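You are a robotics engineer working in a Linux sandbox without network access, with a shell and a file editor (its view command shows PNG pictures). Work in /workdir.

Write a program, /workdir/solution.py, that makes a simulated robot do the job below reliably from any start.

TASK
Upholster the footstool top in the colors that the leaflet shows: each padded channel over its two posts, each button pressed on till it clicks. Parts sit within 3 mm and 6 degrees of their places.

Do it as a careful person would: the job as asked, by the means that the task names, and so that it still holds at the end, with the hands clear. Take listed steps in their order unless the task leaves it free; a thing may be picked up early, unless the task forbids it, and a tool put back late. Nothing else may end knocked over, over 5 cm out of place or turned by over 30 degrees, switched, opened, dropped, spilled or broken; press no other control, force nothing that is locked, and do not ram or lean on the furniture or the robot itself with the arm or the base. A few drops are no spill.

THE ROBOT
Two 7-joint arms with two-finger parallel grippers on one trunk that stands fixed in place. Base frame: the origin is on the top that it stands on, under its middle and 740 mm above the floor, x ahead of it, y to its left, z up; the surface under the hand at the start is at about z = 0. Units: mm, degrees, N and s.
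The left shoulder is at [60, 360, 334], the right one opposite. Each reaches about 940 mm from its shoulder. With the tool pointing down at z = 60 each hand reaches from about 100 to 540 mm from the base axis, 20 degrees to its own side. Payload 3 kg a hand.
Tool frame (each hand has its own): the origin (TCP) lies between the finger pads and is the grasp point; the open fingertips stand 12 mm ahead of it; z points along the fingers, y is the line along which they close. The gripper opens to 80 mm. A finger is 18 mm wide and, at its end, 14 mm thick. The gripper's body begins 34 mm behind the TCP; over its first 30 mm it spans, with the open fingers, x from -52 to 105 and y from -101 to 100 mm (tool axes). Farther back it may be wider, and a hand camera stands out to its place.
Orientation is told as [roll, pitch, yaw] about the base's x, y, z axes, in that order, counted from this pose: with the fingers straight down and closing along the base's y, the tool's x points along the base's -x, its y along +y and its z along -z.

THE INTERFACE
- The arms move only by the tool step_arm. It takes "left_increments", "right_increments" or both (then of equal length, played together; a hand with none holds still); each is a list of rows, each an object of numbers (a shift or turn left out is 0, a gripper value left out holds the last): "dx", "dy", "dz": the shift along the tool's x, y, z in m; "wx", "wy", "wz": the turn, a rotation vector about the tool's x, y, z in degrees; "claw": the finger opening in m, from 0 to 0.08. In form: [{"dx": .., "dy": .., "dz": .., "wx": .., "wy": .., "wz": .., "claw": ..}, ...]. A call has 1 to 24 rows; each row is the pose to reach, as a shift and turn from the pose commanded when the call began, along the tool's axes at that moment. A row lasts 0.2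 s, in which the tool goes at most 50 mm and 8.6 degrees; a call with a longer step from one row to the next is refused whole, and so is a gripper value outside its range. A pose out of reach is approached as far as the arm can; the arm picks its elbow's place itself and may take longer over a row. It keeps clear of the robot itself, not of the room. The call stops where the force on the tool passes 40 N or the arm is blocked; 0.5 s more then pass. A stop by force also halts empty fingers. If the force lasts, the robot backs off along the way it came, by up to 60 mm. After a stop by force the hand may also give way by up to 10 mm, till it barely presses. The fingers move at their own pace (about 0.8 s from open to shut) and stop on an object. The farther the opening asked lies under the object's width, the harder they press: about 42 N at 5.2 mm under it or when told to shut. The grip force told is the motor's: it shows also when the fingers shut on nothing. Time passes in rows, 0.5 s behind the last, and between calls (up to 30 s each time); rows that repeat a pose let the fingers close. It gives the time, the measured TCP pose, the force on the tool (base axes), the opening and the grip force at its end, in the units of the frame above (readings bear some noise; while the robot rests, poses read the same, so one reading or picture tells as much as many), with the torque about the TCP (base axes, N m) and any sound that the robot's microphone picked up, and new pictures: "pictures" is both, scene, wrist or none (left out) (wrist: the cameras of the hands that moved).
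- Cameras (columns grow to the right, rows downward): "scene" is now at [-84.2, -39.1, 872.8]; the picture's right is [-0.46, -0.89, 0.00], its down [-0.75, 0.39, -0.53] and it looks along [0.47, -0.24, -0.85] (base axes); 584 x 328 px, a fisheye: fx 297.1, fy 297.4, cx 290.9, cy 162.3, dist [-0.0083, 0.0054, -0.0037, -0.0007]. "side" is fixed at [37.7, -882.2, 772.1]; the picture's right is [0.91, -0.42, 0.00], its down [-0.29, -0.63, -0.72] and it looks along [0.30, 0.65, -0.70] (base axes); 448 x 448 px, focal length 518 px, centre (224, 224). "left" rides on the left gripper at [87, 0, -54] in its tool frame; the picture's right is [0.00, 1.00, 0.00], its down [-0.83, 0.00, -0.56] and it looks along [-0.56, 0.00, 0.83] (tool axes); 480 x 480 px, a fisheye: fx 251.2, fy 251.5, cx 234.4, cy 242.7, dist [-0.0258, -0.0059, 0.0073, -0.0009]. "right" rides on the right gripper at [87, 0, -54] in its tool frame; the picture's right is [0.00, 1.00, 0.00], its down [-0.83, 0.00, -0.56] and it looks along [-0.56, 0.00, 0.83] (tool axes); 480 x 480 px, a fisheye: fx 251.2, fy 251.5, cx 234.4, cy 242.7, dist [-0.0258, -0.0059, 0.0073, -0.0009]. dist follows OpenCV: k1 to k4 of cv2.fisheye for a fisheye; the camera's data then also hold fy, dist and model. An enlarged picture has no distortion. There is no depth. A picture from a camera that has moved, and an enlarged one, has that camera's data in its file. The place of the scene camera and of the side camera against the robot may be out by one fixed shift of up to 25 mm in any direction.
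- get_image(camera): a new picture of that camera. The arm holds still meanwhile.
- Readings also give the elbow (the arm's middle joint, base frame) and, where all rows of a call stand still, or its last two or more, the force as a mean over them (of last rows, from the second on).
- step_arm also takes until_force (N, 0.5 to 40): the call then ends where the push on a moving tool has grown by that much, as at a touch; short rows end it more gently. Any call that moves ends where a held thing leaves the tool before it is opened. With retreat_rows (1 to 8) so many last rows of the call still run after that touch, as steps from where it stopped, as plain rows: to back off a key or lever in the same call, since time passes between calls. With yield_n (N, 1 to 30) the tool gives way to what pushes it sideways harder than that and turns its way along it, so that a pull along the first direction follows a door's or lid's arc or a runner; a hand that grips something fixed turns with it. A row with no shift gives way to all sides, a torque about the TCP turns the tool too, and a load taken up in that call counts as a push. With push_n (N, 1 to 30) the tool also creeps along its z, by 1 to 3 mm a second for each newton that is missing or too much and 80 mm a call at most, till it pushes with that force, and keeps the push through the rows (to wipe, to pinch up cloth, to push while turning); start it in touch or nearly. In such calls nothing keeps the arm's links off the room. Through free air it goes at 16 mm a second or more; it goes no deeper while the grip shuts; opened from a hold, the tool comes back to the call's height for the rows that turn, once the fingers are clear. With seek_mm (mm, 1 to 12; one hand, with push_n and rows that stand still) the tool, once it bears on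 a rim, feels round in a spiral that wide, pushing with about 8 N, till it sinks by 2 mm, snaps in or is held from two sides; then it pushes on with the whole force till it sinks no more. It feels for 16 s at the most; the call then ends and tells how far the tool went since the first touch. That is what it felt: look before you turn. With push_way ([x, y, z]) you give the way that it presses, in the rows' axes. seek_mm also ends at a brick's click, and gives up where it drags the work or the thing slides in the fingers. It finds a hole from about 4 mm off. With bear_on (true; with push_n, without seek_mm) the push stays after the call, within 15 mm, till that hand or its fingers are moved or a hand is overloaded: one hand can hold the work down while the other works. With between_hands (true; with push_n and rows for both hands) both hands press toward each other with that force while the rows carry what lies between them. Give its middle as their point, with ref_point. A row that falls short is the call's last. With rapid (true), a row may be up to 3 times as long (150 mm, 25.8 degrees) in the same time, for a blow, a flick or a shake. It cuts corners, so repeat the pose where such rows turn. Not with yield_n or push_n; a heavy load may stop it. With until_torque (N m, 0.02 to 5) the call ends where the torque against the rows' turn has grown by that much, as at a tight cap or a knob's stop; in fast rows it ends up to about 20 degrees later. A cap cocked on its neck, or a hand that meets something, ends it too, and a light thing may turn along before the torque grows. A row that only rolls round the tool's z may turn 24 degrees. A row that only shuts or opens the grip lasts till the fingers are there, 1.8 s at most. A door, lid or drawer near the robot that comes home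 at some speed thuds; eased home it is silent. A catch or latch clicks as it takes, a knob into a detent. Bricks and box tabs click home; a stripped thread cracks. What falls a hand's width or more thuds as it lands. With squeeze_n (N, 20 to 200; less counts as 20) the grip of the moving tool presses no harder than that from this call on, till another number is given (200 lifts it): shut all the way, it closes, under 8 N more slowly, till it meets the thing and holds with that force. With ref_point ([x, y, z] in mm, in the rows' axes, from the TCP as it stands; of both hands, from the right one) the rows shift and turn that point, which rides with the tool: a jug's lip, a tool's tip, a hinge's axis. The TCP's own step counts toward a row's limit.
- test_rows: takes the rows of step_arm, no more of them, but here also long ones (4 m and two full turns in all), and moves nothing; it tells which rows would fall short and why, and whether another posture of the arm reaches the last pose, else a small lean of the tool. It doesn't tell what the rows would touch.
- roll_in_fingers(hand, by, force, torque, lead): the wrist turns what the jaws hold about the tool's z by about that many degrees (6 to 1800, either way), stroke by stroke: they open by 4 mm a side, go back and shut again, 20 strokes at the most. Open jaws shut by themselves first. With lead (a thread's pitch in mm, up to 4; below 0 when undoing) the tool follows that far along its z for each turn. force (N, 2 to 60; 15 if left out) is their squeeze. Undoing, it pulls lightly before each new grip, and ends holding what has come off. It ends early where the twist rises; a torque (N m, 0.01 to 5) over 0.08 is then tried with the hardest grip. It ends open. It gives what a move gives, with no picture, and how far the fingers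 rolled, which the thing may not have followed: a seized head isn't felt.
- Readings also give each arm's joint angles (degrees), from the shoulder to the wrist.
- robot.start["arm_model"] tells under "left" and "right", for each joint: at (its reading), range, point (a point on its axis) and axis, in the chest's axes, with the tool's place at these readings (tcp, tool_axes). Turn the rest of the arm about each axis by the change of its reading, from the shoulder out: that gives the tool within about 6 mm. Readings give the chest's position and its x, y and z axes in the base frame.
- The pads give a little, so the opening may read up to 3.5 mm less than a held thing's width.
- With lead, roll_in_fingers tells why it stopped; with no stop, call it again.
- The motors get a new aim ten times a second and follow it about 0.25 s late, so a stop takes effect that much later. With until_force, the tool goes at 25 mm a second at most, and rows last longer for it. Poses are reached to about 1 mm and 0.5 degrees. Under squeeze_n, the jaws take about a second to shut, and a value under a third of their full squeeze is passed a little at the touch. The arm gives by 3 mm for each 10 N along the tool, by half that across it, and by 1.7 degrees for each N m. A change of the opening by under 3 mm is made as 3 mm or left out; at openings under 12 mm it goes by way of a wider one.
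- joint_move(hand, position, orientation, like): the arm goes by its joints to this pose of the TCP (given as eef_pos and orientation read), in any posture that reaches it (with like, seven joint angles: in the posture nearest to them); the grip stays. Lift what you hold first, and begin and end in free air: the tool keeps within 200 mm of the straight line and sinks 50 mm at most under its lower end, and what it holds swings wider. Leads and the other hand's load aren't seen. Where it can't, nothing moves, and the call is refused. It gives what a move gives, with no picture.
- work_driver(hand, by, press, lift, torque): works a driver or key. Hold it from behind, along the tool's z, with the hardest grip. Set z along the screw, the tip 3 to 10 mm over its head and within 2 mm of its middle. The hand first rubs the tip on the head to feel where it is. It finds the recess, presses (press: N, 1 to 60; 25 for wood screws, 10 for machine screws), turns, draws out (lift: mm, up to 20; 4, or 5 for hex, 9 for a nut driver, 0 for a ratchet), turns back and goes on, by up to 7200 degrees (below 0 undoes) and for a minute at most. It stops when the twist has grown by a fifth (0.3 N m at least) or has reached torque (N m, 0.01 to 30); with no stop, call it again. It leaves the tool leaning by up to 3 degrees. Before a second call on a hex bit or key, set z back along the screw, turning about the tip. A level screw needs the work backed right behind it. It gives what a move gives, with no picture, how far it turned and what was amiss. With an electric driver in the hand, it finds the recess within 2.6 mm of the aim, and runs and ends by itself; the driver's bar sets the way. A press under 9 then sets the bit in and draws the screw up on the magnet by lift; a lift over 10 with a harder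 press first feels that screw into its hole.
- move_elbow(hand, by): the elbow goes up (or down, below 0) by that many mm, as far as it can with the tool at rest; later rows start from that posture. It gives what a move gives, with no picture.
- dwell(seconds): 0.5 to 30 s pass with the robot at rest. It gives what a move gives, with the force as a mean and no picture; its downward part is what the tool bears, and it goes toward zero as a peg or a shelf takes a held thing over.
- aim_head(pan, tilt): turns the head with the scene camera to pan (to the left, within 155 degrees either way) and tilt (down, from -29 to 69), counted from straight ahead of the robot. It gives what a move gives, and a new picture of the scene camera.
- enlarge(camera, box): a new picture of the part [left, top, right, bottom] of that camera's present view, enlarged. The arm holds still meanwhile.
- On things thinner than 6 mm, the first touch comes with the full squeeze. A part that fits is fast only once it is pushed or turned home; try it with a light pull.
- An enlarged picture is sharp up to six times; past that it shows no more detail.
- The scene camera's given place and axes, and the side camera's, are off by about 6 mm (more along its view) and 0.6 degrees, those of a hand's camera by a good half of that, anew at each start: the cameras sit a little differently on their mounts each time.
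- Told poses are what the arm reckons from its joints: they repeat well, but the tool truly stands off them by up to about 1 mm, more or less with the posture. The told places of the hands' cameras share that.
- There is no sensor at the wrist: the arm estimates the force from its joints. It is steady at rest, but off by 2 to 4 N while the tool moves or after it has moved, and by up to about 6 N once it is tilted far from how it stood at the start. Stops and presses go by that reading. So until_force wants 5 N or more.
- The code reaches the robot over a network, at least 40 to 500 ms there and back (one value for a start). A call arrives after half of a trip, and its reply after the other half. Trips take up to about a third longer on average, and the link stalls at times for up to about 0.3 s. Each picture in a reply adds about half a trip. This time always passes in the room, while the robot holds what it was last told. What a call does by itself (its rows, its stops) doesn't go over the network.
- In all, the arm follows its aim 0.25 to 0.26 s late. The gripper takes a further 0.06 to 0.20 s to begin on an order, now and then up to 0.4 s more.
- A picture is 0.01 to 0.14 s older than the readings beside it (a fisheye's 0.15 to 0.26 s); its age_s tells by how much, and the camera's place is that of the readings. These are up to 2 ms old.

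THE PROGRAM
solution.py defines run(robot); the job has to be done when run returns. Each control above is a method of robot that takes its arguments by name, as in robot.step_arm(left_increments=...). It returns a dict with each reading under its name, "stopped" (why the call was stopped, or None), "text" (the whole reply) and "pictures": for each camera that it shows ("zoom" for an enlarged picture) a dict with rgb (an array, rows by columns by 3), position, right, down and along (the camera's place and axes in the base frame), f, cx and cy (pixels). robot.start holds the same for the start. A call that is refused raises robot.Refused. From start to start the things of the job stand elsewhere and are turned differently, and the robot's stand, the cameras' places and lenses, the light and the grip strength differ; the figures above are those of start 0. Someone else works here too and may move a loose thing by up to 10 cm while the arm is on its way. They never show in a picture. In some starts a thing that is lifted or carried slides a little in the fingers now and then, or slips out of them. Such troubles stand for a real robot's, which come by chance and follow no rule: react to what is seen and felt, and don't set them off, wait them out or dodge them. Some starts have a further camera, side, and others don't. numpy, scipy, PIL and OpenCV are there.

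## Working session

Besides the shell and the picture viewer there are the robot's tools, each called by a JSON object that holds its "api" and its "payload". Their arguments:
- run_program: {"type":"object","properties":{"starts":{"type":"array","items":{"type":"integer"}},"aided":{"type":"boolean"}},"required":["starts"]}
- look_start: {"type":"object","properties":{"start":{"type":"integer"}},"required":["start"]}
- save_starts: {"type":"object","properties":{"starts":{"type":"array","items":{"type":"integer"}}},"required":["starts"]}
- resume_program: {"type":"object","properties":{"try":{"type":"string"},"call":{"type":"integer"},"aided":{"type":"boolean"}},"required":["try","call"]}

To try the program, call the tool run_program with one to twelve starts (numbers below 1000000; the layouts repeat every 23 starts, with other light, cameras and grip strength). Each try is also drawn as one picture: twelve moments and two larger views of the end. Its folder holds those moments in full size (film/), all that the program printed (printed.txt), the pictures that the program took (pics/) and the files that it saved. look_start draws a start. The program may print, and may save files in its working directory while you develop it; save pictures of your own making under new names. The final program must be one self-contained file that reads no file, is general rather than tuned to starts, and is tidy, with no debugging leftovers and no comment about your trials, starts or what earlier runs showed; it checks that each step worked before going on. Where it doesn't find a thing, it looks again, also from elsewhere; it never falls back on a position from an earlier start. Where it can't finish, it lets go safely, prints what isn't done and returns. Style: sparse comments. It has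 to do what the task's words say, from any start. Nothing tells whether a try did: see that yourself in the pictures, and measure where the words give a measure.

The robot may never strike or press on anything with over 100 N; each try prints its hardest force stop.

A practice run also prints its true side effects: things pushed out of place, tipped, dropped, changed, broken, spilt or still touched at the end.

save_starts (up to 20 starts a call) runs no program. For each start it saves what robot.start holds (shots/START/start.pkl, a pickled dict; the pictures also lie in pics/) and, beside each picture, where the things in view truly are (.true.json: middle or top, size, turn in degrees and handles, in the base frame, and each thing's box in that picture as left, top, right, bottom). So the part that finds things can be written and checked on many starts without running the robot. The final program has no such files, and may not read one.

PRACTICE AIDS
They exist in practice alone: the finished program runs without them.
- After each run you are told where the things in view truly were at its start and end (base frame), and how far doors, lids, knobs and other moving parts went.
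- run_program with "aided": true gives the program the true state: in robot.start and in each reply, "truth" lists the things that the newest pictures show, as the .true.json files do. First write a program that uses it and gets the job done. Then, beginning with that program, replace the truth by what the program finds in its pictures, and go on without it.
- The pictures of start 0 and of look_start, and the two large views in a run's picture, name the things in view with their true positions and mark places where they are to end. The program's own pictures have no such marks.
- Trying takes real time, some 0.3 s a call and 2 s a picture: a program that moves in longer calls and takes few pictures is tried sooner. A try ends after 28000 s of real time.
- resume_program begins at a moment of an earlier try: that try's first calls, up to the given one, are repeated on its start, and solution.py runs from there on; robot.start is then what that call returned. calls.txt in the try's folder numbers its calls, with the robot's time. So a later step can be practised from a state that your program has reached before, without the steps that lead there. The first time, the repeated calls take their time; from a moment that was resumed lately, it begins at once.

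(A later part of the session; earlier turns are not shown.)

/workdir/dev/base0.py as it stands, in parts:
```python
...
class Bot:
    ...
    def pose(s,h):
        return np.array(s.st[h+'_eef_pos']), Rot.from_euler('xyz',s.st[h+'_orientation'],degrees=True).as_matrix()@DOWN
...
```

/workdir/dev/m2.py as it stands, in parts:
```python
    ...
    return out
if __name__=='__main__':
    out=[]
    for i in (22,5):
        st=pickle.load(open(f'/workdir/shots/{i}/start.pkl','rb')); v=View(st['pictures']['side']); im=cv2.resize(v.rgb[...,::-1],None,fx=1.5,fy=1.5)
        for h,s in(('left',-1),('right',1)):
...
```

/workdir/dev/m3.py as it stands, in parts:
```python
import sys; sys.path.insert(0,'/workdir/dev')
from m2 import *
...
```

View /workdir/v/a.png

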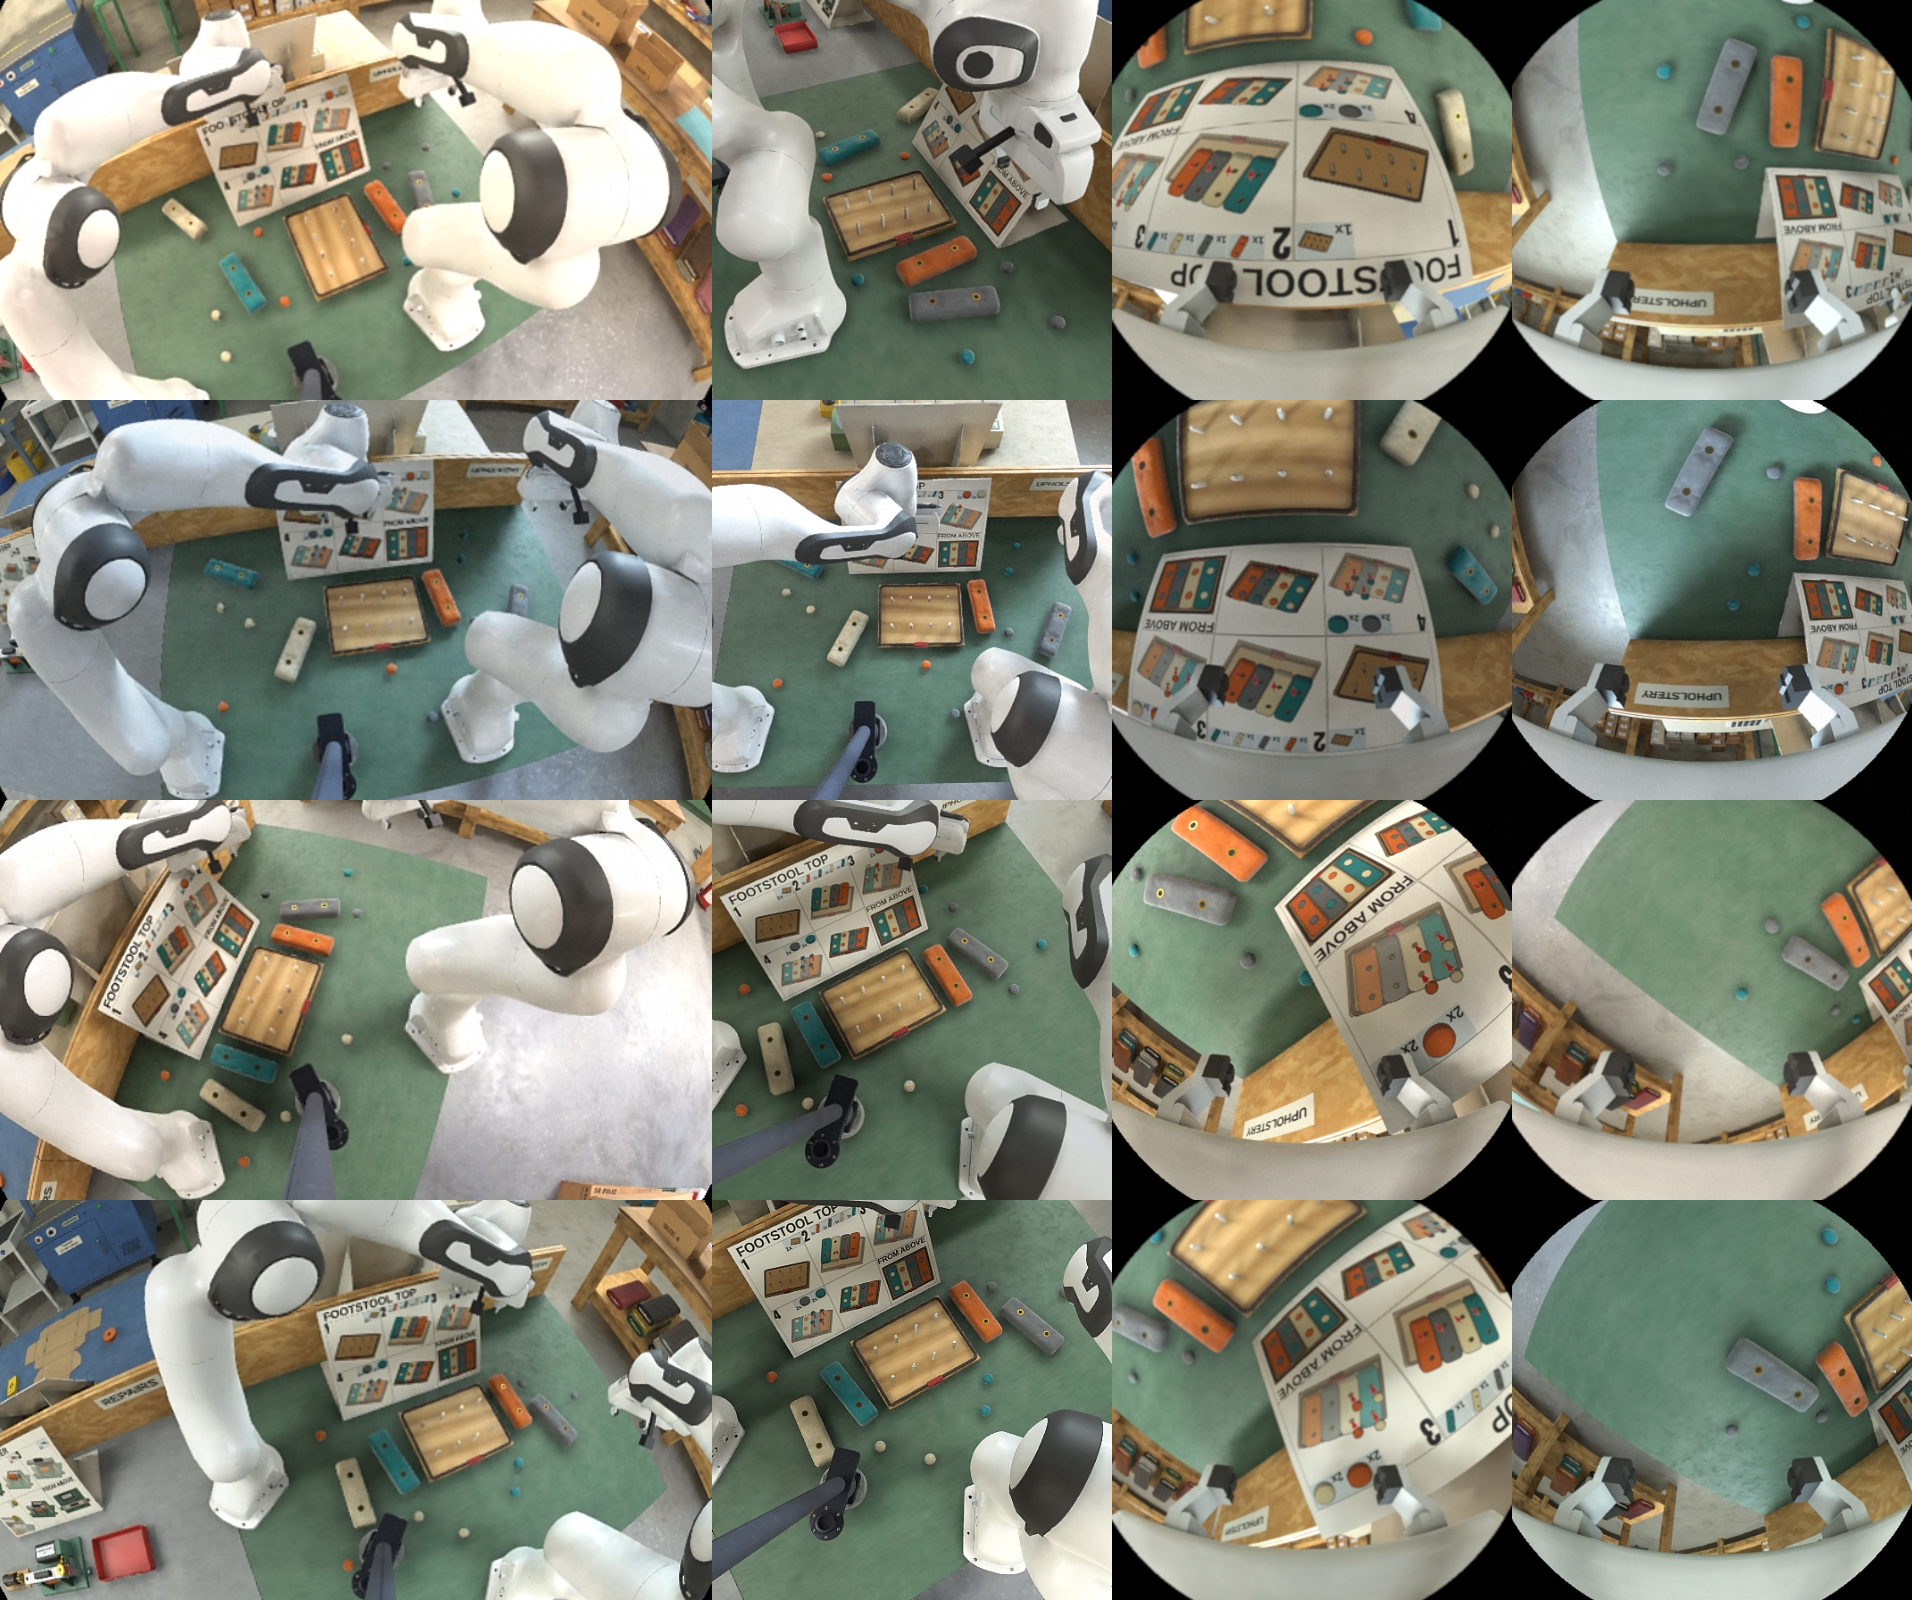

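```bash
cd /workdir; cat > dev/truth.py <<'E'
import json,glob,numpy as np
def things(i):
    T={}
    for f in glob.glob(f'/workdir/shots/{i}/pics/*.true.json'):
        for t in json.load(open(f))['things']: T[(t['name'],tuple(t['centre']))]=t
    return list(T.values())
E
python3 -c "
import sys,pickle; sys.path.insert(0,'dev')
from truth import *
for i in range(23):
    T=things(i); st=pickle.load(open(f'shots/{i}/start.pkl','rb'))
    g=lambda n:[(int(t['centre'][0]),int(t['centre'][1]),int(t['yaw'])) for t in T if t['name']==n]
    print(i,'B',g('footstool board'),'L',g('leaflet'),'C',g('wiring chart'),len(g('padded channel')),len(g('covered button')),[int(x) for x in st['left_eef_pos']],[int(x) for x in st['right_eef_pos']],st['head pan, tilt'],set(t['name'] for t in T)-{'footstool board','leaflet','wiring chart','padded channel','covered button'}, st['chest position'])
"; python3 -c "
import pickle
st=pickle.load(open('/workdir/shots/3/start.pkl','rb')); print(st['arm_model']['left']); print(st.keys()); print({k:v for k,v in st['pictures']['left'].items() if k!='rgb'})"
```

```text
0 B [(299, -185, -2)] L [(562, -173, -89)] C [(811, -150, 90)] 4 8 [579, -95, 274] [389, -501, 327] [-27.3, 58.0] set() [0.2, -0.1, 334.0]
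1 B [(333, -103, -16)] L [(609, -164, -93)] C [(861, -100, 90)] 4 8 [623, -69, 265] [385, -544, 296] [3.6, 68.8] set() [-0.0, -0.0, 334.0]
2 B [(351, -77, -43)] L [(498, 100, -44)] C [(680, 256, 135)] 4 8 [555, 66, 340] [529, -424, 336] [26.5, 62.2] set() [0.0, -0.1, 334.0]
3 B [(295, -179, 49)] L [(499, 58, -47)] C [(680, 256, 135)] 4 8 [515, 30, 263] [479, -453, 273] [23.8, 68.8] set() [-0.0, 0.0, 334.0]
4 B [(344, -81, -45)] L [(532, 77, -44)] C [(680, 256, 135)] 4 8 [553, -82, 313] [390, -493, 272] [-14.0, 68.8] set() [-0.1, 0.0, 334.0]
5 B [(336, -151, -90)] L [(576, -136, -90)] C [(811, -150, 90)] 4 8 [476, -93, 245] [379, -537, 344] [-8.7, 61.2] set() [-0.1, -0.1, 334.0]
6 B [(290, -4, -44)] L [(440, 155, -44)] C [(609, 326, 135)] 4 8 [565, -14, 254] [414, -430, 318] [-27.2, 68.8] set() [-0.1, -0.1, 334.1]
7 B [(361, -72, -45)] L [(484, 128, -46)] C [(680, 256, 135)] 4 8 [554, -2, 275] [431, -445, 247] [22.9, 62.2] set() [-0.1, 0.0, 334.0]
8 B [(254, -208, -130)] L [(490, 33, -42)] C [(644, 220, 135)] 4 8 [555, -66, 293] [402, -435, 275] [5.5, 50.1] set() [0.3, 0.0, 334.0]
9 B [(345, -153, -94)] L [(571, -164, -90)] C [(811, -150, 90)] 4 8 [605, -38, 290] [484, -504, 282] [-38.0, 51.8] set() [0.1, -0.2, 334.0]
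10 B [(221, -160, -133)] L [(510, 86, -45)] C [(680, 256, 135)] 4 8 [538, -96, 300] [434, -511, 330] [-18.0, 68.8] set() [0.2, -0.1, 334.1]
11 B [(236, -164, 46)] L [(535, 63, -46)] C [(680, 256, 135)] 4 8 [595, -25, 283] [441, -497, 348] [-18.8, 52.9] set() [0.2, -0.1, 334.0]
12 B [(325, -81, -45)] L [(518, 41, -43)] C [(680, 256, 135)] 4 8 [608, -30, 327] [416, -469, 348] [7.7, 54.7] set() [0.1, -0.0, 333.9]
13 B [(325, -80, -47)] L [(458, 119, -50)] C [(680, 256, 135)] 4 8 [609, -89, 296] [438, -531, 347] [6.5, 68.1] set() [-0.1, 0.2, 334.0]
14 B [(309, -102, -42)] L [(475, 51, -45)] C [(644, 220, 135)] 4 8 [529, -64, 334] [499, -477, 293] [5.7, 68.8] set() [-0.1, 0.0, 334.0]
15 B [(277, -136, 49)] L [(486, 87, -41)] C [(680, 256, 135)] 4 8 [529, -14, 251] [410, -448, 264] [-2.3, 57.2] set() [-0.1, -0.0, 333.9]
16 B [(323, -116, -45)] L [(584, 12, -42)] C [(680, 256, 135)] 4 8 [519, -91, 348] [340, -421, 334] [-5.4, 68.8] set() [-0.1, -0.1, 334.0]
17 B [(325, -100, -132)] L [(504, 93, -43)] C [(680, 256, 135)] 4 8 [524, -12, 342] [383, -346, 240] [-3.7, 68.8] set() [-0.0, 0.1, 333.8]
18 B [(344, -81, -45)] L [(514, 66, -43)] C [(680, 256, 135)] 4 8 [608, -107, 284] [694, -359, 240] [-4.5, 65.5] set() [0.0, -0.2, 334.1]
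19 B [(267, -93, 140)] L [(492, 93, -44)] C [(680, 256, 135)] 4 8 [558, -44, 335] [426, -504, 321] [1.6, 62.7] set() [-0.0, -0.0, 333.9]
20 B [(274, -26, -2)] L [(616, -2, -89)] C [(861, 0, 90)] 4 8 [570, -4, 281] [490, -459, 264] [-6.3, 60.6] set() [0.1, 0.3, 334.0]
21 B [(357, -96, -46)] L [(503, 86, -45)] C [(680, 256, 135)] 4 8 [593, 53, 284] [408, -340, 315] [-12.3, 63.1] set() [0.2, 0.2, 334.0]
22 B [(250, -183, -40)] L [(507, 66, -46)] C [(680, 256, 135)] 4 8 [515, -77, 282] [359, -386, 348] [-9.4, 46.0] set() [0.0, 0.1, 334.1]
{'at': [31.59, 6.72, 4.4, 120.71, -0.65, 52.61, 36.36], 'range': [[-164.0, 164.0], [-99.0, 99.0], [-164.0, 164.0], [6.0, 174.0], [-164.0, 164.0], [-33.0, 179.0], [-209.0, 119.0]], 'point': [[60.0, 360.0, 0.0], [60.0, 360.0, 0.0], [91.5, 340.6, 313.9], [157.8, 292.4, 304.2], [444.3, 82.7, 136.4], [444.3, 82.7, 136.4], [515.2, 30.5, 29.4]], 'axis': [[0.0, 0.0, -1.0], [0.5239, 0.8518, 0.0], [-0.0997, 0.0613, -0.9931], [0.5872, 0.8094, -0.009], [-0.6397, 0.4708, 0.6076], [0.5928, 0.8053, 0.0], [0.0003, -0.0002, 1.0]], 'slides': [False, False, False, False, False, False, False], 'tcp': [515.1, 30.5, -70.6], 'tool_axes': [[-1.0, -0.0001, 0.0003], [-0.0001, 1.0, 0.0002], [-0.0003, 0.0002, -1.0]]}
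dict_keys(['stopped', 'text', 'time', 'left_eef_pos', 'left_orientation', 'left_contact_force', 'left_torque', 'left_gripper_width', 'left_grasp_force', 'left_joint angles', 'left_elbow', 'right_eef_pos', 'right_orientation', 'right_contact_force', 'right_torque', 'right_gripper_width', 'right_grasp_force', 'right_joint angles', 'right_elbow', 'chest position', 'chest axes', 'head pan, tilt', 'pictures', 'arm_model'])
{'position': array([428.6,  29.6, 317.8]), 'right': array([1.3e-03, 1.0e+00, 8.0e-04]), 'down': array([ 0.8268, -0.0015,  0.5625]), 'along': array([ 5.625e-01, -1.000e-04, -8.268e-01]), 'f': 251.2, 'cx': 234.4, 'cy': 242.7, 'fy': 251.5, 'dist': array([-0.0258, -0.0059,  0.0073, -0.0009]), 'model': 'fisheye', 'age_s': 0.237}
```

```bash
cd /workdir; python3 -c "
import cv2,numpy as np,os,pickle
ims=[cv2.imread(f'runs/005_start20/pics/0{i}_scene.png') for i in range(30,36)]
s=[cv2.resize(cv2.imread(f'shots/{i}/pics/000_side.png'),(438,438)) for i in (1,2,8,9,10,14,16,19,20,22,3,4) if os.path.exists(f'shots/{i}/pics/000_side.png')][:4]
cv2.imwrite('v/a.png',np.vstack([np.hstack(ims[:3]),np.hstack(ims[3:]),np.hstack(s)]))
"
```

```text
(no output)
```

View /workdir/v/a.png

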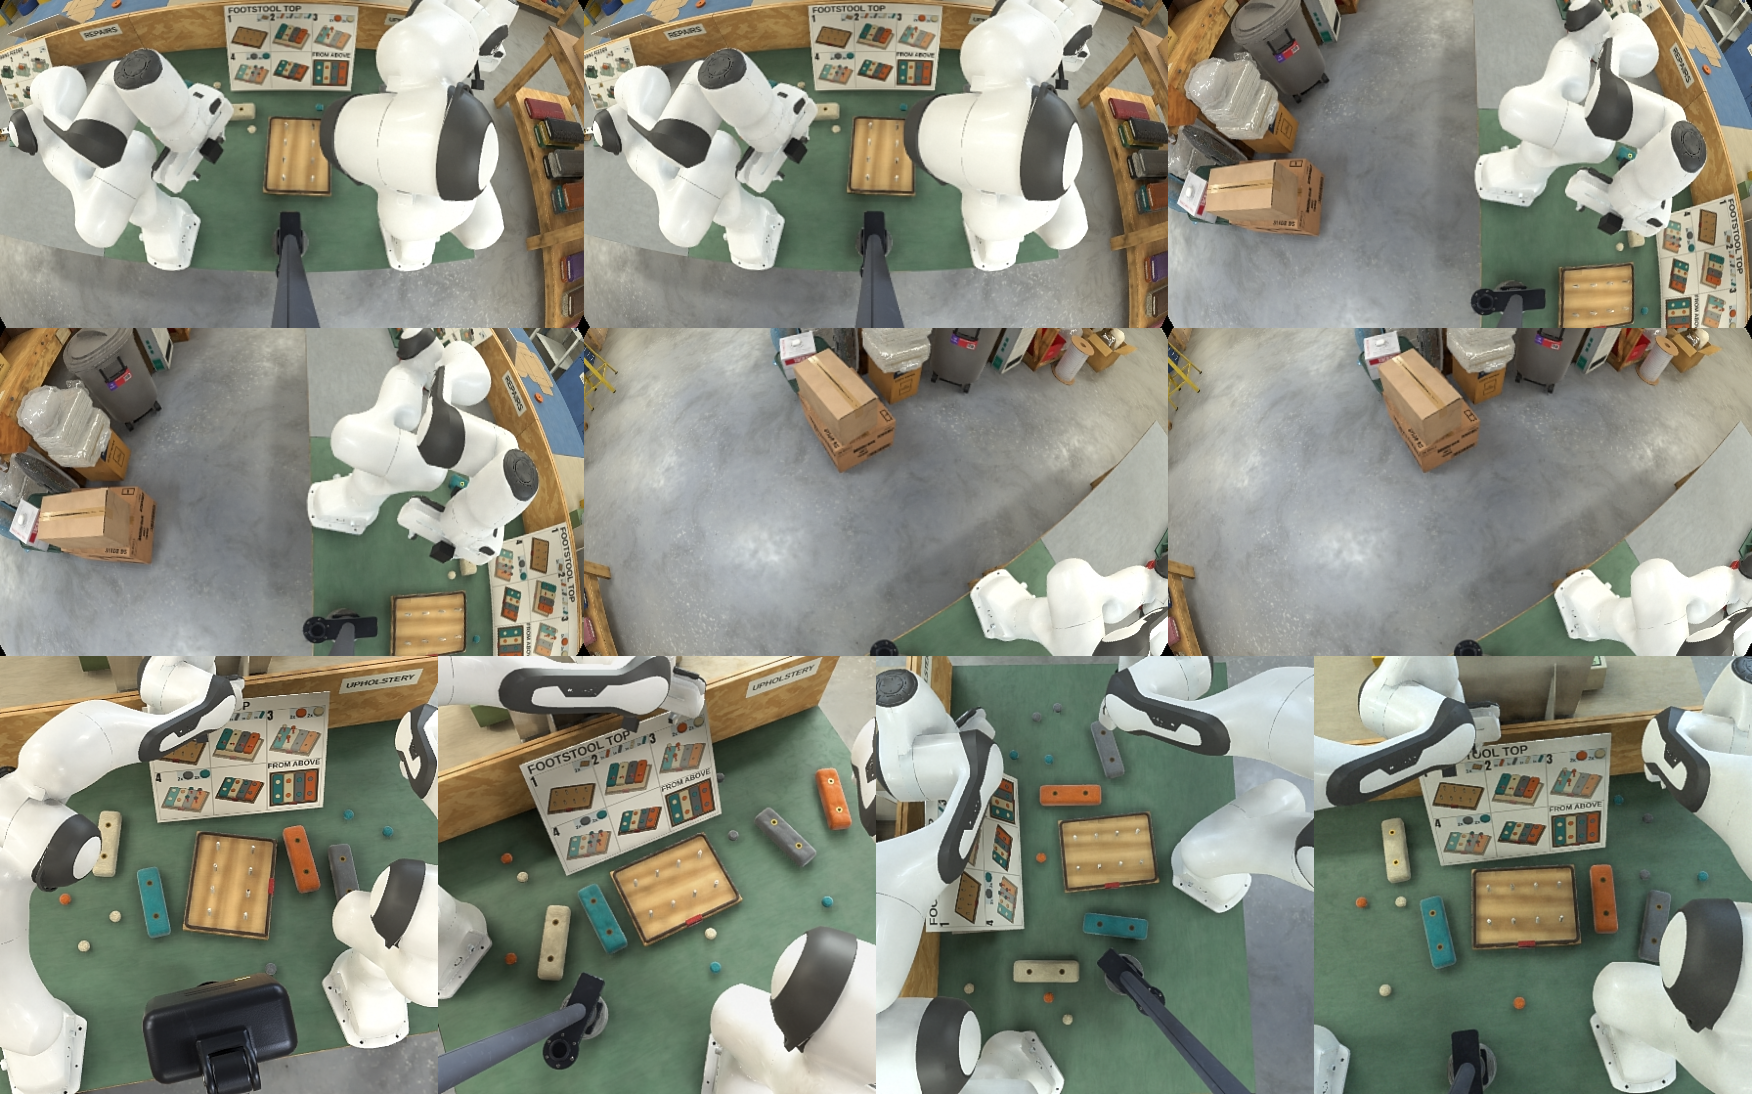

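```bash
mkdir -p /workdir/src && cd /workdir && cat > src/a_core.py <<'E'
"""Upholsters the footstool top: four padded channels, then eight buttons, in the leaflet's colours."""
import itertools
import math
from dataclasses import dataclass

import cv2
import numpy as np
from scipy.optimize import least_squares, linear_sum_assignment, minimize
from scipy.sparse.csgraph import dijkstra
from scipy.spatial.transform import Rotation

# Lengths in mm. The board's x runs across the channels; its tag is on the -y side.
SLOTS = np.array([-84., -28., 28., 84.])
EYELETS = np.array([-41.7, 41.7])
TIP_Z = 50.
POSTS = np.array([(x, y, TIP_Z) for x in SLOTS for y in EYELETS])
SEAT_Z = {'channel': 14., 'button': 43.}
SIZE = {'channel': np.array([54., 170., 32.]), 'button': np.array([26., 26., 14.])}
GRIP_Z = {'channel': 31., 'button': 14.7}
FINGERTIP = 12.
STANDOFF = 75.
LEAFLET_WIDTH, LEAFLET_SLOPE, LEAFLET_LEAN = 420., 297., 27.

# Link number, centre (from the right shoulder, all joints at zero), radius.
LINK_BALLS = np.array([
    (0, 0, 0, -180, 60), (0, 0, 0, -130, 62), (0, 0, -25, -75, 62), (0, 0, -30, 0, 62), (0, 0, -75, 0, 60),
    (1, 0, 30, 0, 62), (1, 0, 75, 0, 60), (1, 0, 25, 70, 60), (1, 0, 0, 125, 60), (1, 0, 0, 175, 60),
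    (2, 0, 0, 220, 60), (2, 35, 25, 265, 58), (2, 82, 20, 316, 58), (2, 82, 60, 316, 58),
    (3, 82, -20, 316, 58), (3, 82, -60, 316, 58), (3, 35, -25, 370, 56), (3, 0, 0, 415, 60),
    (4, 0, 0, 475, 60), (4, 0, 45, 520, 50), (4, 0, 80, 565, 36), (4, 0, 88, 605, 36), (4, 0, 90, 645, 40),
    (4, 0, 75, 700, 58), (4, 0, 45, 700, 58),
    (5, 0, 0, 700, 54), (5, -45, 0, 690, 54), (5, -88, 0, 660, 52), (5, -88, 0, 710, 50)], float)
# Centre in the right hand's tool frame, radius. The first two are the camera and its stalk.
HAND_BALLS = np.array(
    [(91, 0, -60, 22), (58, 0, -88, 14), (-37, 0, -56, 18), (-37, 0, -76, 18),
     (0, 0, -125, 47), (0, 0, -165, 47), (0, -62, -127, 28)]
    + [(0, y, -56, 23) for y in np.linspace(-78, 78, 7)]
    + [(0, y, -78, 31) for y in np.linspace(-70, 70, 5)]
    + [(x, y, -46, 13) for x in (-9, 9) for y in (-89, 89)], float)
FINGER_BALLS = np.array([(-3, 7, 5, 7), (3, 7, 5, 7), (0, 7, -5, 8), (0, 13, -16, 11), (0, 18, -28, 12)], float)
PARKED = np.radians([-70, -12, 0, 100, 0, 88, -60])

rng = np.random.default_rng(0)


class Trouble(Exception):
    """A step did not work; it may be tried again."""


def frame(position=(0, 0, 0), yaw=0., pitch=0., roll=0.):
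    T = np.eye(4)
    T[:3, :3] = Rotation.from_euler('xyz', [roll, pitch, yaw], degrees=True).as_matrix()
    T[:3, 3] = position
    return T


DOWN = np.diag([-1., 1., -1., 1.])
inverse = np.linalg.inv


def tool(position, yaw, lean=0.):
    return frame(position, yaw, lean) @ DOWN


def shifted(T, by):
    return frame(by) @ T


def backed(T, by):
    return T @ frame((0, 0, -by))


def apply(T, points):
    return np.asarray(points, float) @ T[:3, :3].T + T[:3, 3]


def yaw_of(T):
    return math.degrees(math.atan2(-T[0, 1], T[1, 1]))


def apart(A, B):
    return float(np.linalg.norm(A[:2, 3] - B[:2, 3]))


def grid(xs, ys, z=0.):
    X, Y = np.meshgrid(xs, ys)
    return np.dstack([X, Y, np.full(X.shape, float(z))])


def block(T, centre, size, rounding=0.):
    """An upright prism with rounded corners in the frame T."""
    return inverse(T @ frame(centre)), np.array(size) / 2, rounding


def distances(blocks, points):
    """Signed distance of each point to each block; blocks along the last axis."""
    T, half, rounding = (np.array(a, np.float32) for a in zip(*blocks))
    local = points.reshape(-1, 3).astype(np.float32) @ T[:, :3, :3].transpose(2, 1, 0).reshape(3, -1)
    local = np.abs(local.reshape(-1, 3, len(T)) + T[:, :3, 3].T) - half.T
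    flat = corner(local[:, 0] + rounding, local[:, 1] + rounding) - rounding
    return corner(flat, local[:, 2]).reshape(points.shape[:-1] + (len(T),))


def corner(a, b):
    return np.sqrt(np.maximum(a, 0) ** 2 + np.maximum(b, 0) ** 2) + np.minimum(np.maximum(a, b), 0)


def ball_gaps(a, ra, b, rb):
    square = (a * a).sum(-1)[..., None] + (b * b).sum(-1)[..., None, :] - 2 * a @ np.swapaxes(b, -1, -2)
    return np.sqrt(np.maximum(square, 0)) - ra[:, None] - rb


def stand_blocks():
    """The head's mast and the feet of the arms."""
    world = frame()
    blocks = [block(world, (0, 0, 35), (104, 104, 80), 52), block(world, (-30, 0, 93), (196, 72, 44), 6),
              block(frame((-10, 0, 100), pitch=-12), (0, 0, 400), (60, 50, 800), 25),
              block(world, (-110, 0, 880), (220, 220, 200), 100)]
    for y in (-360, 360):
        blocks += [block(world, (60, y, 10), (146, 146, 60), 73), block(world, (60, y, 80), (132, 132, 120), 66),
                   block(world, (-17, y, 5), (160, 190, 30), 10), block(world, (0, y, 45), (170, 140, 90), 40)]
    return blocks


@dataclass(eq=False)
class Part:
    kind: str
    colour: str
    pose: np.ndarray  # the middle of its underside
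    score: float = 1.

    def block(self):
        size = SIZE[self.kind]
        return block(self.pose, (0, 0, size[2] / 2), size + 2, 13 if self.kind == 'button' else 8)

    def __str__(self):
        return f'{self.colour} {self.kind}'


class Arm:
    def __init__(self, name, start):
        model, chest = start['arm_model'][name], np.array(start['chest position'])
        self.name, self.side = name, 1 if name == 'right' else -1
        self.at = np.radians(model['at'])
        self.low, self.high = np.radians(model['range']).T + np.radians([[4], [-4]])
        self.points = np.array(model['point']) + chest
        self.axes = np.array(model['axis']) / np.linalg.norm(model['axis'], axis=1)[:, None]
        self.cross = np.array([np.cross(np.eye(3), a) for a in self.axes])
        self.flange = frame(np.array(model['tcp']) + chest)
        self.flange[:3, :3] = Rotation.from_matrix(np.array(model['tool_axes']).T).as_matrix()
        self.link = LINK_BALLS[:, 0].astype(int)
        centres = np.c_[self.points[0] + LINK_BALLS[:, 1:4] * [1, self.side, 1], np.ones(len(self.link))]
        self.centres = inverse(self.links(np.zeros((1, 7)))[0, self.link]) @ centres[..., None]
        picture = start['pictures'][name]
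        self.mount = inverse(tool_reading(start, name)) @ camera_frame(picture)
        self.calibrated = False
        self.held, self.in_hand = None, None

    def links(self, q):
        turn = (q - self.at)[..., None, None]
        T = np.zeros(q.shape + (4, 4))
        T[..., :3, :3] = np.eye(3) + np.sin(turn) * self.cross + (1 - np.cos(turn)) * (self.cross @ self.cross)
        T[..., :3, 3] = self.points - (T[..., :3, :3] @ self.points[..., None])[..., 0]
        T[..., 3, 3] = 1
        for j in range(1, 7):
            T[:, j] = T[:, j - 1] @ T[:, j]
        return T

    def forward(self, q):
        return self.links(q)[:, 6] @ self.flange

    def solve(self, q, goal, steps=40):
        """Damped inverse kinematics from the seeds q; gives the angles and which of them got there."""
        q = np.clip(q, self.low, self.high)
        for _ in range(steps):
            T = self.links(q)
            now = T[:, 6] @ self.flange
            turn = Rotation.from_matrix(goal[..., :3, :3] @ now[:, :3, :3].transpose(0, 2, 1)).as_rotvec()
            error = np.c_[goal[..., :3, 3] - now[:, :3, 3], 200 * turn]
            axes = (T[..., :3, :3] @ self.axes[..., None])[..., 0]
            pivots = (T[..., :3, :3] @ self.points[..., None])[..., 0] + T[..., :3, 3]
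            J = np.concatenate([np.cross(axes, now[:, None, :3, 3] - pivots), 200 * axes], 2)
            for _ in range(2):
                step = (J @ np.linalg.solve(J.transpose(0, 2, 1) @ J + 100 * np.eye(6), error[..., None]))[..., 0]
                J = J * ~(((q <= self.low) & (step < 0)) | ((q >= self.high) & (step > 0)))[..., None]
            q = np.clip(q + step / np.maximum(1, np.abs(step).max(1, keepdims=True) / .4), self.low, self.high)
        return q, np.linalg.norm(error, axis=1) < 1

    def seeds(self, goals, count):
        """For each goal the plain elbow-up posture, then ever less usual ones."""
        away = goals[:, :2, 3] - self.points[0, :2]
        bearing = np.arctan2(away[:, 1], away[:, 0]) * self.side
        yaw = np.arctan2(-goals[:, 0, 1], goals[:, 1, 1]) * self.side
        q = np.tile(np.radians([0, 15, 0, 130, 0, 80, 0.]), (len(goals), count, 1))
        q[..., 0], q[..., 6] = bearing[:, None], (bearing - yaw)[:, None]
        spread = np.linspace(0, 1, count)[:, None] ** .5 * np.radians([50, 20, 50, 20, 130, 40, 90])
        q += spread * rng.standard_normal(q.shape)
        q[..., 6] = (q[..., 6] + math.radians(225)) % math.tau - math.radians(225)
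        return q.reshape(-1, 7)

    def strain(self, q):
        """Zero for a plain posture; grows with a swung elbow or wrist and near the ends of the joints."""
        near_end = np.maximum(0, 1 - np.minimum(q - self.low, self.high - q) / math.radians(12))
        bent = np.maximum(0, math.radians(45) - q[:, 3])
        return .5 * np.abs(q[:, 2]) + .4 * np.abs(q[:, 4]) + (near_end ** 2).sum(1) + 3 * bent

    def balls(self, q, opening):
        """Centres and radii of balls that cover the links, the hand, the fingers and the load, in that order."""
        finger = FINGER_BALLS + [0, opening / 2, 0, 0]
        riding = [HAND_BALLS * [1, self.side, 1, 1], finger, finger * [1, -1, 1, 1]]
        if self.held and self.held.kind == 'button':
            riding.append([[*apply(self.in_hand, (0, 0, 10)), 14]])
        elif self.held:
            middles = apply(self.in_hand, grid((-12, 12), np.linspace(-70, 70, 7), 16).reshape(-1, 3))
            riding.append(np.c_[middles, np.full(len(middles), 18)])
        riding = np.vstack(riding)
        T = self.links(q)
        hand = T[:, 6] @ self.flange
        centres = [(T[:, self.link] @ self.centres)[..., :3, 0],
                   riding[:, :3] @ hand[:, :3, :3].transpose(0, 2, 1) + hand[:, None, :3, 3]]
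        return np.concatenate(centres, 1), np.r_[LINK_BALLS[:, 4], riding[:, 3]]


def tool_reading(state, hand):
    roll, pitch, yaw = state[hand + '_orientation']
    return frame(state[hand + '_eef_pos'], yaw, pitch, roll) @ DOWN


def camera_frame(picture):
    T = frame(picture['position'])
    T[:3, :3] = Rotation.from_matrix(np.array([picture[k] for k in ('right', 'down', 'along')]).T).as_matrix()
    return T


class Space:
    """What one arm has to keep clear of."""

    def __init__(self, arm, blocks, other_balls, opening):
        self.arm, self.blocks, self.other, self.opening = arm, blocks, other_balls, opening

    def gaps(self, q):
        """For each posture the least clearance of arm and hand, and that of the fingers and their load."""
        centres, radii = self.arm.balls(q, self.opening)
        elbow, wrist, hand = np.searchsorted(self.arm.link, (2, 5, 6))
        fingers = hand + len(HAND_BALLS)
        gap = np.full(centres.shape[:2], 1e3)
        gap[:, elbow:] = distances(self.blocks, centres[:, elbow:]).min(-1) - radii[elbow:]
        gap[:, :fingers] = np.minimum(gap, centres[..., 2] - radii)[:, :fingers]
        gap[:, fingers:] = np.minimum(gap, centres[..., 2] - radii + 10)[:, fingers:]
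        gap = np.minimum(gap, ball_gaps(centres, radii, *self.other).min(-1) - 10)
        for first, until in ((wrist - 4, elbow + 1), (hand, wrist - 4)):
            own = ball_gaps(centres[:, first:], radii[first:], centres[:, :until], radii[:until]).min(-1)
            gap[:, first:] = np.minimum(gap[:, first:], own)
        return gap[:, :fingers].min(1), gap[:, fingers:].min(1)

    def gap(self, q):
        return np.minimum(*self.gaps(q))

    def postures(self, goals, count=8, reach=0.):
        """Clear postures for tool poses, as (cost, goal number, angles), the best first.

        With reach, the angles are those that far back along the tool, and the way in is clear too."""
        goals = np.array(goals)
        index = np.repeat(np.arange(len(goals)), count)
        q, good = self.arm.solve(self.arm.seeds(goals, count), goals[index])
        cost = np.zeros(len(q))
        for back in (0, reach / 3, 2 * reach / 3, reach) if reach else (0,):
            q, index, cost = q[good], index[good], cost[good]
            if not len(q):
                return []
            q, good = self.arm.solve(q, backed(goals[index], back), 6)
            body, fingers = self.gaps(q)
            good &= (body > 4) & (fingers > 0)
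            tight = np.maximum(0, 1 - body / 35) ** 2 + np.maximum(0, 1 - fingers / 10) ** 2
            cost = np.maximum(cost, self.arm.strain(q) + 2 * tight)
        return [(cost[i], index[i], q[i]) for i in np.argsort(cost) if good[i]]

    def route(self, start, end):
        """Joint angles to pass through from start to end, by a lazily checked roadmap."""
        arm, ends = self.arm, np.array([start, end])
        at_ends, poses = self.gap(ends), arm.forward(ends)

        def clear(a, b):
            q = np.linspace(a, b, 2 + int(np.abs(b - a).max() / .025))
            way = np.abs(q[:, None] - ends).max(-1)
            return (self.gap(q) >= np.minimum(14, (at_ends - 1.5 + 60 * way).min(1))).all()

        if clear(start, end):
            return [end]
        for spread in (40, 120, 250, 300):
            share = rng.random((240, 1))
            seeds = start + share * (end - start) + rng.standard_normal((240, 7)) * spread / 600
            goals = arm.forward(np.clip(seeds, arm.low, arm.high))
            goals[::2, :3, 3] = poses[0, :3, 3] + share[::2] * (poses[1, :3, 3] - poses[0, :3, 3])
            goals[:, :3, 3] += rng.standard_normal((240, 3)) * [spread, spread, 0]
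            goals[:, 2, 3] = np.maximum(goals[:, 2, 3], poses[:, 2, 3].min()) + rng.random(240) * spread
            nodes = arm.solve(seeds, goals, 15)[0]
            nodes = np.vstack([ends, nodes[self.gap(nodes) > 20]])
            spots = arm.forward(nodes)[:, :3, 3]
            length = (np.linalg.norm((nodes[:, None] - nodes) * [1, 1, 1, 1, .7, .7, .4], axis=-1)
                      + np.linalg.norm(spots[:, None] - spots, axis=-1) / 400 + .25)
            checked = set()
            for _ in range(250):
                total, before = dijkstra(length, indices=0, return_predecessors=True)
                if not np.isfinite(total[1]):
                    break
                path = [1]
                while path[0]:
                    path.insert(0, before[path[0]])
                for edge in zip(path, path[1:]):
                    if edge not in checked and not clear(*nodes[list(edge)]):
                        length[edge] = length[edge[::-1]] = np.inf
                        break
                    checked.add(edge)
                else:
                    return list(nodes[path[1:]])
        return None


def hops(arm, a, b):
    """Splits a move of the joints so that the tool stays near a straight line in each piece."""
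    spots = arm.forward(np.linspace(a, b, 9))[:, :3, 3]
    bulge = np.linalg.norm(spots - np.linspace(spots[0], spots[-1], 9), axis=1).max()
    sag = min(spots[0, 2], spots[-1, 2]) - spots[:, 2].min()
    if bulge < 110 and sag < 25 and np.abs(b - a).max() < 2.4:
        return [b]
    return hops(arm, a, (a + b) / 2) + hops(arm, (a + b) / 2, b)
E
cat > dev/p1.py <<'E'
import sys,pickle,time; sys.path.insert(0,'/workdir/dev')
exec(open('/workdir/src/a_core.py').read())
from truth import things
def world(i):
    T=things(i); g=lambda n:[t for t in T if t['name']==n]
    L=g('leaflet')[0]; B=g('footstool board')[0]; C=g('wiring chart')[0]
    leaf=frame([*L['centre'][:2],0],L['yaw'])@frame((0,-96,0))
    board=frame([*B['centre'][:2],0],B['yaw'])
    wall=frame([*C['centre'][:2],0],C['yaw']-180)@frame((0,-110,0))
    parts=[Part('channel' if 'chan' in t['name'] else 'button','x',frame([*t['centre'][:2],0],t['yaw'])) for t in g('padded channel')+g('covered button')]
    blocks=stand_blocks()+[block(leaf@frame(roll=90-LEAFLET_LEAN),(0,148,-25),(432,310,62)),block(leaf,(0,130,60),(432,140,120)),block(wall,(0,200,100),(4000,420,230)),block(wall,(0,260,200),(4000,400,410)),block(board,(0,0,11),(259,203,24)),block(board,(0,0,29),(224,172,58))]
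    return leaf,board,parts,blocks
if __name__=='__main__':
  for i in range(23):
    st=pickle.load(open(f'/workdir/shots/{i}/start.pkl','rb')); arms=[Arm(h,st) for h in('left','right')]
    leaf,board,parts,blocks=world(i); t0=time.time(); out=[]
    def space(a,bl,op):
        o=arms[1-arms.index(a)]; c,r=o.balls(PARKED[None],80); return Space(a,bl,(c[0],r),op)
    pl=[]
    for a in arms:
        w=0
        for x in SLOTS:
            r=space(a,blocks[:-1],60).postures([tool(apply(board,(x,0,46)),yaw_of(board)+s) for s in(90,-90)],10,60)
            w=max(w,r[0][0] if r else 99)
        pl.append(round(float(w),1))
    for p in parts:
        bl=blocks+[o.block() for o in parts if o is not p]; best=[]
        for a in arms:
            yaws=np.arange(0,360,15) if p.kind=='button' else yaw_of(p.pose)+np.array([90,-90])
            res=None
            for lean in(0,-12,15,-20,25,35,45):
                r=space(a,bl,40 if p.kind=='button' else 61).postures([tool(p.pose[:3,3]+[0,0,GRIP_Z[p.kind]],y,lean) for y in yaws],6 if p.kind=='button' else 24,75)
                if r and (res is None or r[0][0]+abs(lean)/30<res[0]): res=(round(r[0][0]+abs(lean)/30,1),lean,a.name[0])
                if res and res[0]<1: break
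            if res: best.append(res)
        best.sort()
        if not best or best[0][0]>1 or best[0][1]: out.append((p.kind[0],p.pose[:2,3].astype(int).tolist(),[(float(b[0]),*b[1:]) for b in best]))
    print(i,'place',pl,out,round(time.time()-t0,1))
E
python3 dev/p1.py
```

```text
0 place [0.5, 99.0] [('c', [316, -472], [(1.0, -20, 'r')]), ('c', [335, -364], [(2.1, 0, 'l'), (3.4, 0, 'r')]), ('b', [419, -12], [(1.3, 0, 'l'), (1.3, 0, 'r')]), ('b', [287, -575], [(0.7, -12, 'r')]), ('b', [169, -335], [(5.2, 45, 'r')])] 3.9
1 place [0.0, 0.6] [('c', [315, 86], [(1.3, 0, 'l'), (1.3, 0, 'r')]), ('c', [302, -375], [(1.4, 25, 'r'), (1.6, 15, 'l')]), ('c', [368, -282], [(1.4, 0, 'l'), (2.0, 0, 'r')]), ('b', [234, 258], [(0.4, -12, 'r'), (1.7, 15, 'l')]), ('b', [213, -524], [(1.5, 25, 'r')])] 4.1
2 place [0.0, 0.0] [('c', [213, 54], [(1.4, 0, 'r'), (1.6, 0, 'l')]), ('b', [273, -193], [(1.3, -12, 'l'), (2.2, -12, 'r')]), ('b', [237, 275], [(1.6, 15, 'r'), (3.0, 0, 'l')]), ('b', [266, 334], [(1.5, -12, 'r'), (6.8, 15, 'l')]), ('b', [202, -229], [(0.5, -12, 'l'), (2.1, 35, 'r')]), ('b', [532, -163], [(0.8, 15, 'l'), (0.9, 0, 'r')]), ('b', [679, -76], [])] 4.5
3 place [0.3, 99.0] [('c', [118, -124], []), ('c', [464, -234], [(1.4, 0, 'l'), (1.4, 0, 'r')]), ('b', [0, 213], [(2.3, -20, 'r'), (2.6, -12, 'l')]), ('b', [264, 315], [(0.8, 15, 'r'), (3.2, 15, 'l')]), ('b', [166, 227], [(1.5, 15, 'r'), (2.9, 15, 'l')]), ('b', [94, -50], []), ('b', [340, -339], [(1.3, -12, 'l'), (1.9, -12, 'r')])] 4.6
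4 place [0.0, 0.0] [('c', [234, 75], [(1.4, 0, 'r'), (1.7, 0, 'l')]), ('c', [257, 257], [(1.5, 0, 'r'), (3.0, -12, 'l')]), ('c', [168, -243], [(1.3, -20, 'l'), (3.0, 45, 'r')]), ('b', [192, 309], [(2.1, 15, 'r'), (3.4, 15, 'l')]), ('b', [75, 147], [(0.7, 15, 'r'), (2.2, -12, 'l')]), ('b', [68, 72], [(1.9, -20, 'r'), (2.7, 35, 'l')]), ('b', [309, -334], [(0.8, -12, 'l'), (1.1, 25, 'r')]), ('b', [397, -252], [(1.1, 15, 'l'), (1.2, 25, 'r')])] 5.1
5 place [0.0, 2.3] [('c', [281, -551], [(0.9, -12, 'r')]), ('c', [358, -338], [(1.4, 0, 'l'), (2.3, 0, 'r')]), ('b', [135, 263], [(1.1, -12, 'r'), (2.8, -12, 'l')]), ('b', [275, -416], [(1.7, 0, 'r'), (4.1, 25, 'l')]), ('b', [44, -239], [(1.8, -12, 'l'), (3.8, -12, 'r')])] 3.6
6 place [0.4, 0.0] [('c', [164, 126], [(1.5, 0, 'r'), (2.6, 0, 'l')]), ('c', [82, 195], [(2.3, -12, 'r'), (3.7, 45, 'l')]), ('c', [404, -143], [(1.9, 0, 'l'), (1.9, 0, 'r')]), ('b', [4, 84], []), ('b', [-53, 226], [(2.6, 0, 'r'), (2.7, 45, 'l')]), ('b', [226, 340], []), ('b', [640, -14], [(3.5, 45, 'r')])] 4.1
7 place [0.0, 0.0] [('c', [214, 53], [(1.4, 0, 'r'), (1.6, 0, 'l')]), ('c', [106, 107], [(0.6, -12, 'r'), (2.0, 0, 'l')]), ('c', [500, -193], [(1.4, 0, 'l'), (1.4, 0, 'r')]), ('b', [110, -53], [(1.7, -20, 'l'), (2.1, 15, 'r')]), ('b', [208, 247], [(1.3, 15, 'r'), (2.9, 25, 'l')]), ('b', [-59, 54], [])] 4.5
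8 place [99.0, 99.0] [('c', [99, -74], []), ('c', [440, -249], [(1.4, 0, 'l'), (1.4, 0, 'r')]), ('b', [260, 307], [(1.1, -12, 'r'), (2.9, 25, 'l')]), ('b', [23, 183], [(1.5, 15, 'r'), (2.9, 15, 'l')]), ('b', [373, -67], [(1.5, 15, 'r'), (1.7, 15, 'l')])] 4.1
9 place [0.0, 2.3] [('c', [306, 61], [(1.1, 0, 'l'), (1.1, 0, 'r')]), ('c', [530, 156], []), ('c', [258, -454], [(1.7, 35, 'r')]), ('c', [339, -344], [(1.7, 0, 'l'), (2.5, 0, 'r')]), ('b', [606, -433], [(3.6, 45, 'r')])] 3.8
10 place [99.0, 99.0] [('c', [383, -223], [(1.4, 0, 'l'), (1.5, 0, 'r')]), ('b', [187, 316], [(1.3, -20, 'r'), (3.0, -12, 'l')]), ('b', [290, 253], [(1.2, 0, 'r'), (3.9, -12, 'l')])] 3.5
11 place [99.0, 99.0] [('c', [393, -218], [(2.1, 0, 'l'), (2.1, 0, 'r')]), ('b', [10, 203], [(1.3, 0, 'r'), (2.8, 35, 'l')]), ('b', [76, -83], [(2.7, 25, 'l'), (3.3, 25, 'r')]), ('b', [370, 261], [])] 3.9
12 place [0.0, 0.0] [('c', [195, 58], [(1.4, 0, 'r'), (1.8, 0, 'l')]), ('c', [95, 114], [(0.7, -12, 'r'), (1.9, -12, 'l')]), ('b', [21, 163], [(1.4, -12, 'r'), (2.9, 0, 'l')]), ('b', [90, 211], [(1.2, 0, 'r'), (3.6, -20, 'l')])] 3.9
13 place [0.0, 0.0] [('c', [198, 47], [(2.0, 0, 'r'), (2.2, 0, 'l')]), ('c', [455, -219], [(1.4, 0, 'l'), (1.4, 0, 'r')]), ('b', [314, 336], []), ('b', [39, 133], [(1.6, 15, 'r'), (3.2, -12, 'l')]), ('b', [134, -211], [(0.5, -12, 'l'), (2.6, 35, 'r')]), ('b', [621, -76], [(2.4, -20, 'r')])] 4.1
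14 place [0.0, 0.2] [('c', [175, 16], [(3.0, 0, 'l'), (3.0, 0, 'r')]), ('c', [135, 81], [(2.0, 0, 'r'), (3.3, -12, 'l')]), ('c', [274, -383], [(1.4, 35, 'r'), (2.5, -20, 'l')]), ('b', [54, 144], [(1.4, -12, 'r'), (2.0, 0, 'l')]), ('b', [334, 277], []), ('b', [6, 213], [(1.1, 0, 'r'), (3.0, -12, 'l')])] 4.2
15 place [0.0, 2.8] [('c', [196, 30], [(1.4, 0, 'l'), (1.4, 0, 'r')]), ('c', [460, -201], [(1.3, 0, 'l'), (1.3, 0, 'r')]), ('b', [65, -99], [(1.5, -20, 'l'), (2.8, -12, 'r')]), ('b', [125, 267], [(1.5, -20, 'r'), (4.3, 45, 'l')]), ('b', [324, -340], [(0.9, 15, 'l'), (1.3, 25, 'r')])] 4.0
16 place [0.0, 0.2] [('c', [215, 50], [(1.4, 0, 'r'), (1.5, 0, 'l')]), ('c', [445, -278], [(1.5, 0, 'l'), (1.5, 0, 'r')]), ('b', [97, -28], []), ('b', [223, 247], [(0.8, -12, 'r'), (2.2, 35, 'l')]), ('b', [264, -414], [(1.5, 25, 'l'), (1.6, 35, 'r')])] 4.6
17 place [0.5, 2.4] [('c', [470, -176], [(1.4, 0, 'l'), (1.4, 0, 'r')]), ('b', [-8, 81], [(3.7, 45, 'r')]), ('b', [205, 225], [(0.9, 15, 'r'), (2.3, 0, 'l')]), ('b', [222, 337], [(1.6, -20, 'r'), (4.1, -20, 'l')]), ('b', [297, -407], [(1.2, 25, 'l'), (1.2, 25, 'r')])] 3.8
18 place [0.0, 0.0] [('c', [210, 51], [(1.4, 0, 'r'), (1.6, 0, 'l')]), ('c', [-40, 151], [(2.6, 25, 'r')]), ('c', [226, -335], [(1.6, 35, 'l'), (2.0, 45, 'r')]), ('c', [450, -225], [(2.3, 0, 'l'), (2.3, 0, 'r')]), ('b', [313, 227], [(3.5, -20, 'r')])] 3.8
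19 place [0.0, 0.6] [('c', [-76, 145], [(2.5, 25, 'r'), (3.9, -12, 'l')]), ('c', [131, 79], [(1.3, 0, 'r'), (3.2, 0, 'l')]), ('b', [325, 62], []), ('b', [210, 296], [(1.0, -12, 'r'), (2.6, -12, 'l')])] 3.7
20 place [0.4, 0.5] [('c', [289, -340], [(0.9, 15, 'l'), (2.1, 45, 'r')]), ('b', [542, 261], [(1.4, -12, 'l'), (1.4, -12, 'r')]), ('b', [342, 446], [(1.2, 15, 'l'), (1.5, 25, 'r')]), ('b', [286, -169], [(1.1, 15, 'l'), (2.2, 15, 'r')])] 3.9
21 place [0.0, 0.0] [('c', [226, 38], [(1.4, 0, 'l'), (1.4, 0, 'r')]), ('c', [281, -393], [(1.3, 25, 'l'), (1.4, 35, 'r')]), ('b', [36, 133], [(2.0, 15, 'r'), (2.3, 0, 'l')]), ('b', [236, 332], [(1.1, 15, 'r'), (2.9, 15, 'l')]), ('b', [325, 291], [])] 4.1
22 place [0.0, 99.0] [('b', [108, 218], [(1.6, -12, 'r'), (3.5, 15, 'l')]), ('b', [74, 171], [(1.1, 0, 'r'), (3.1, 0, 'l')]), ('b', [68, 52], [])] 3.2
```

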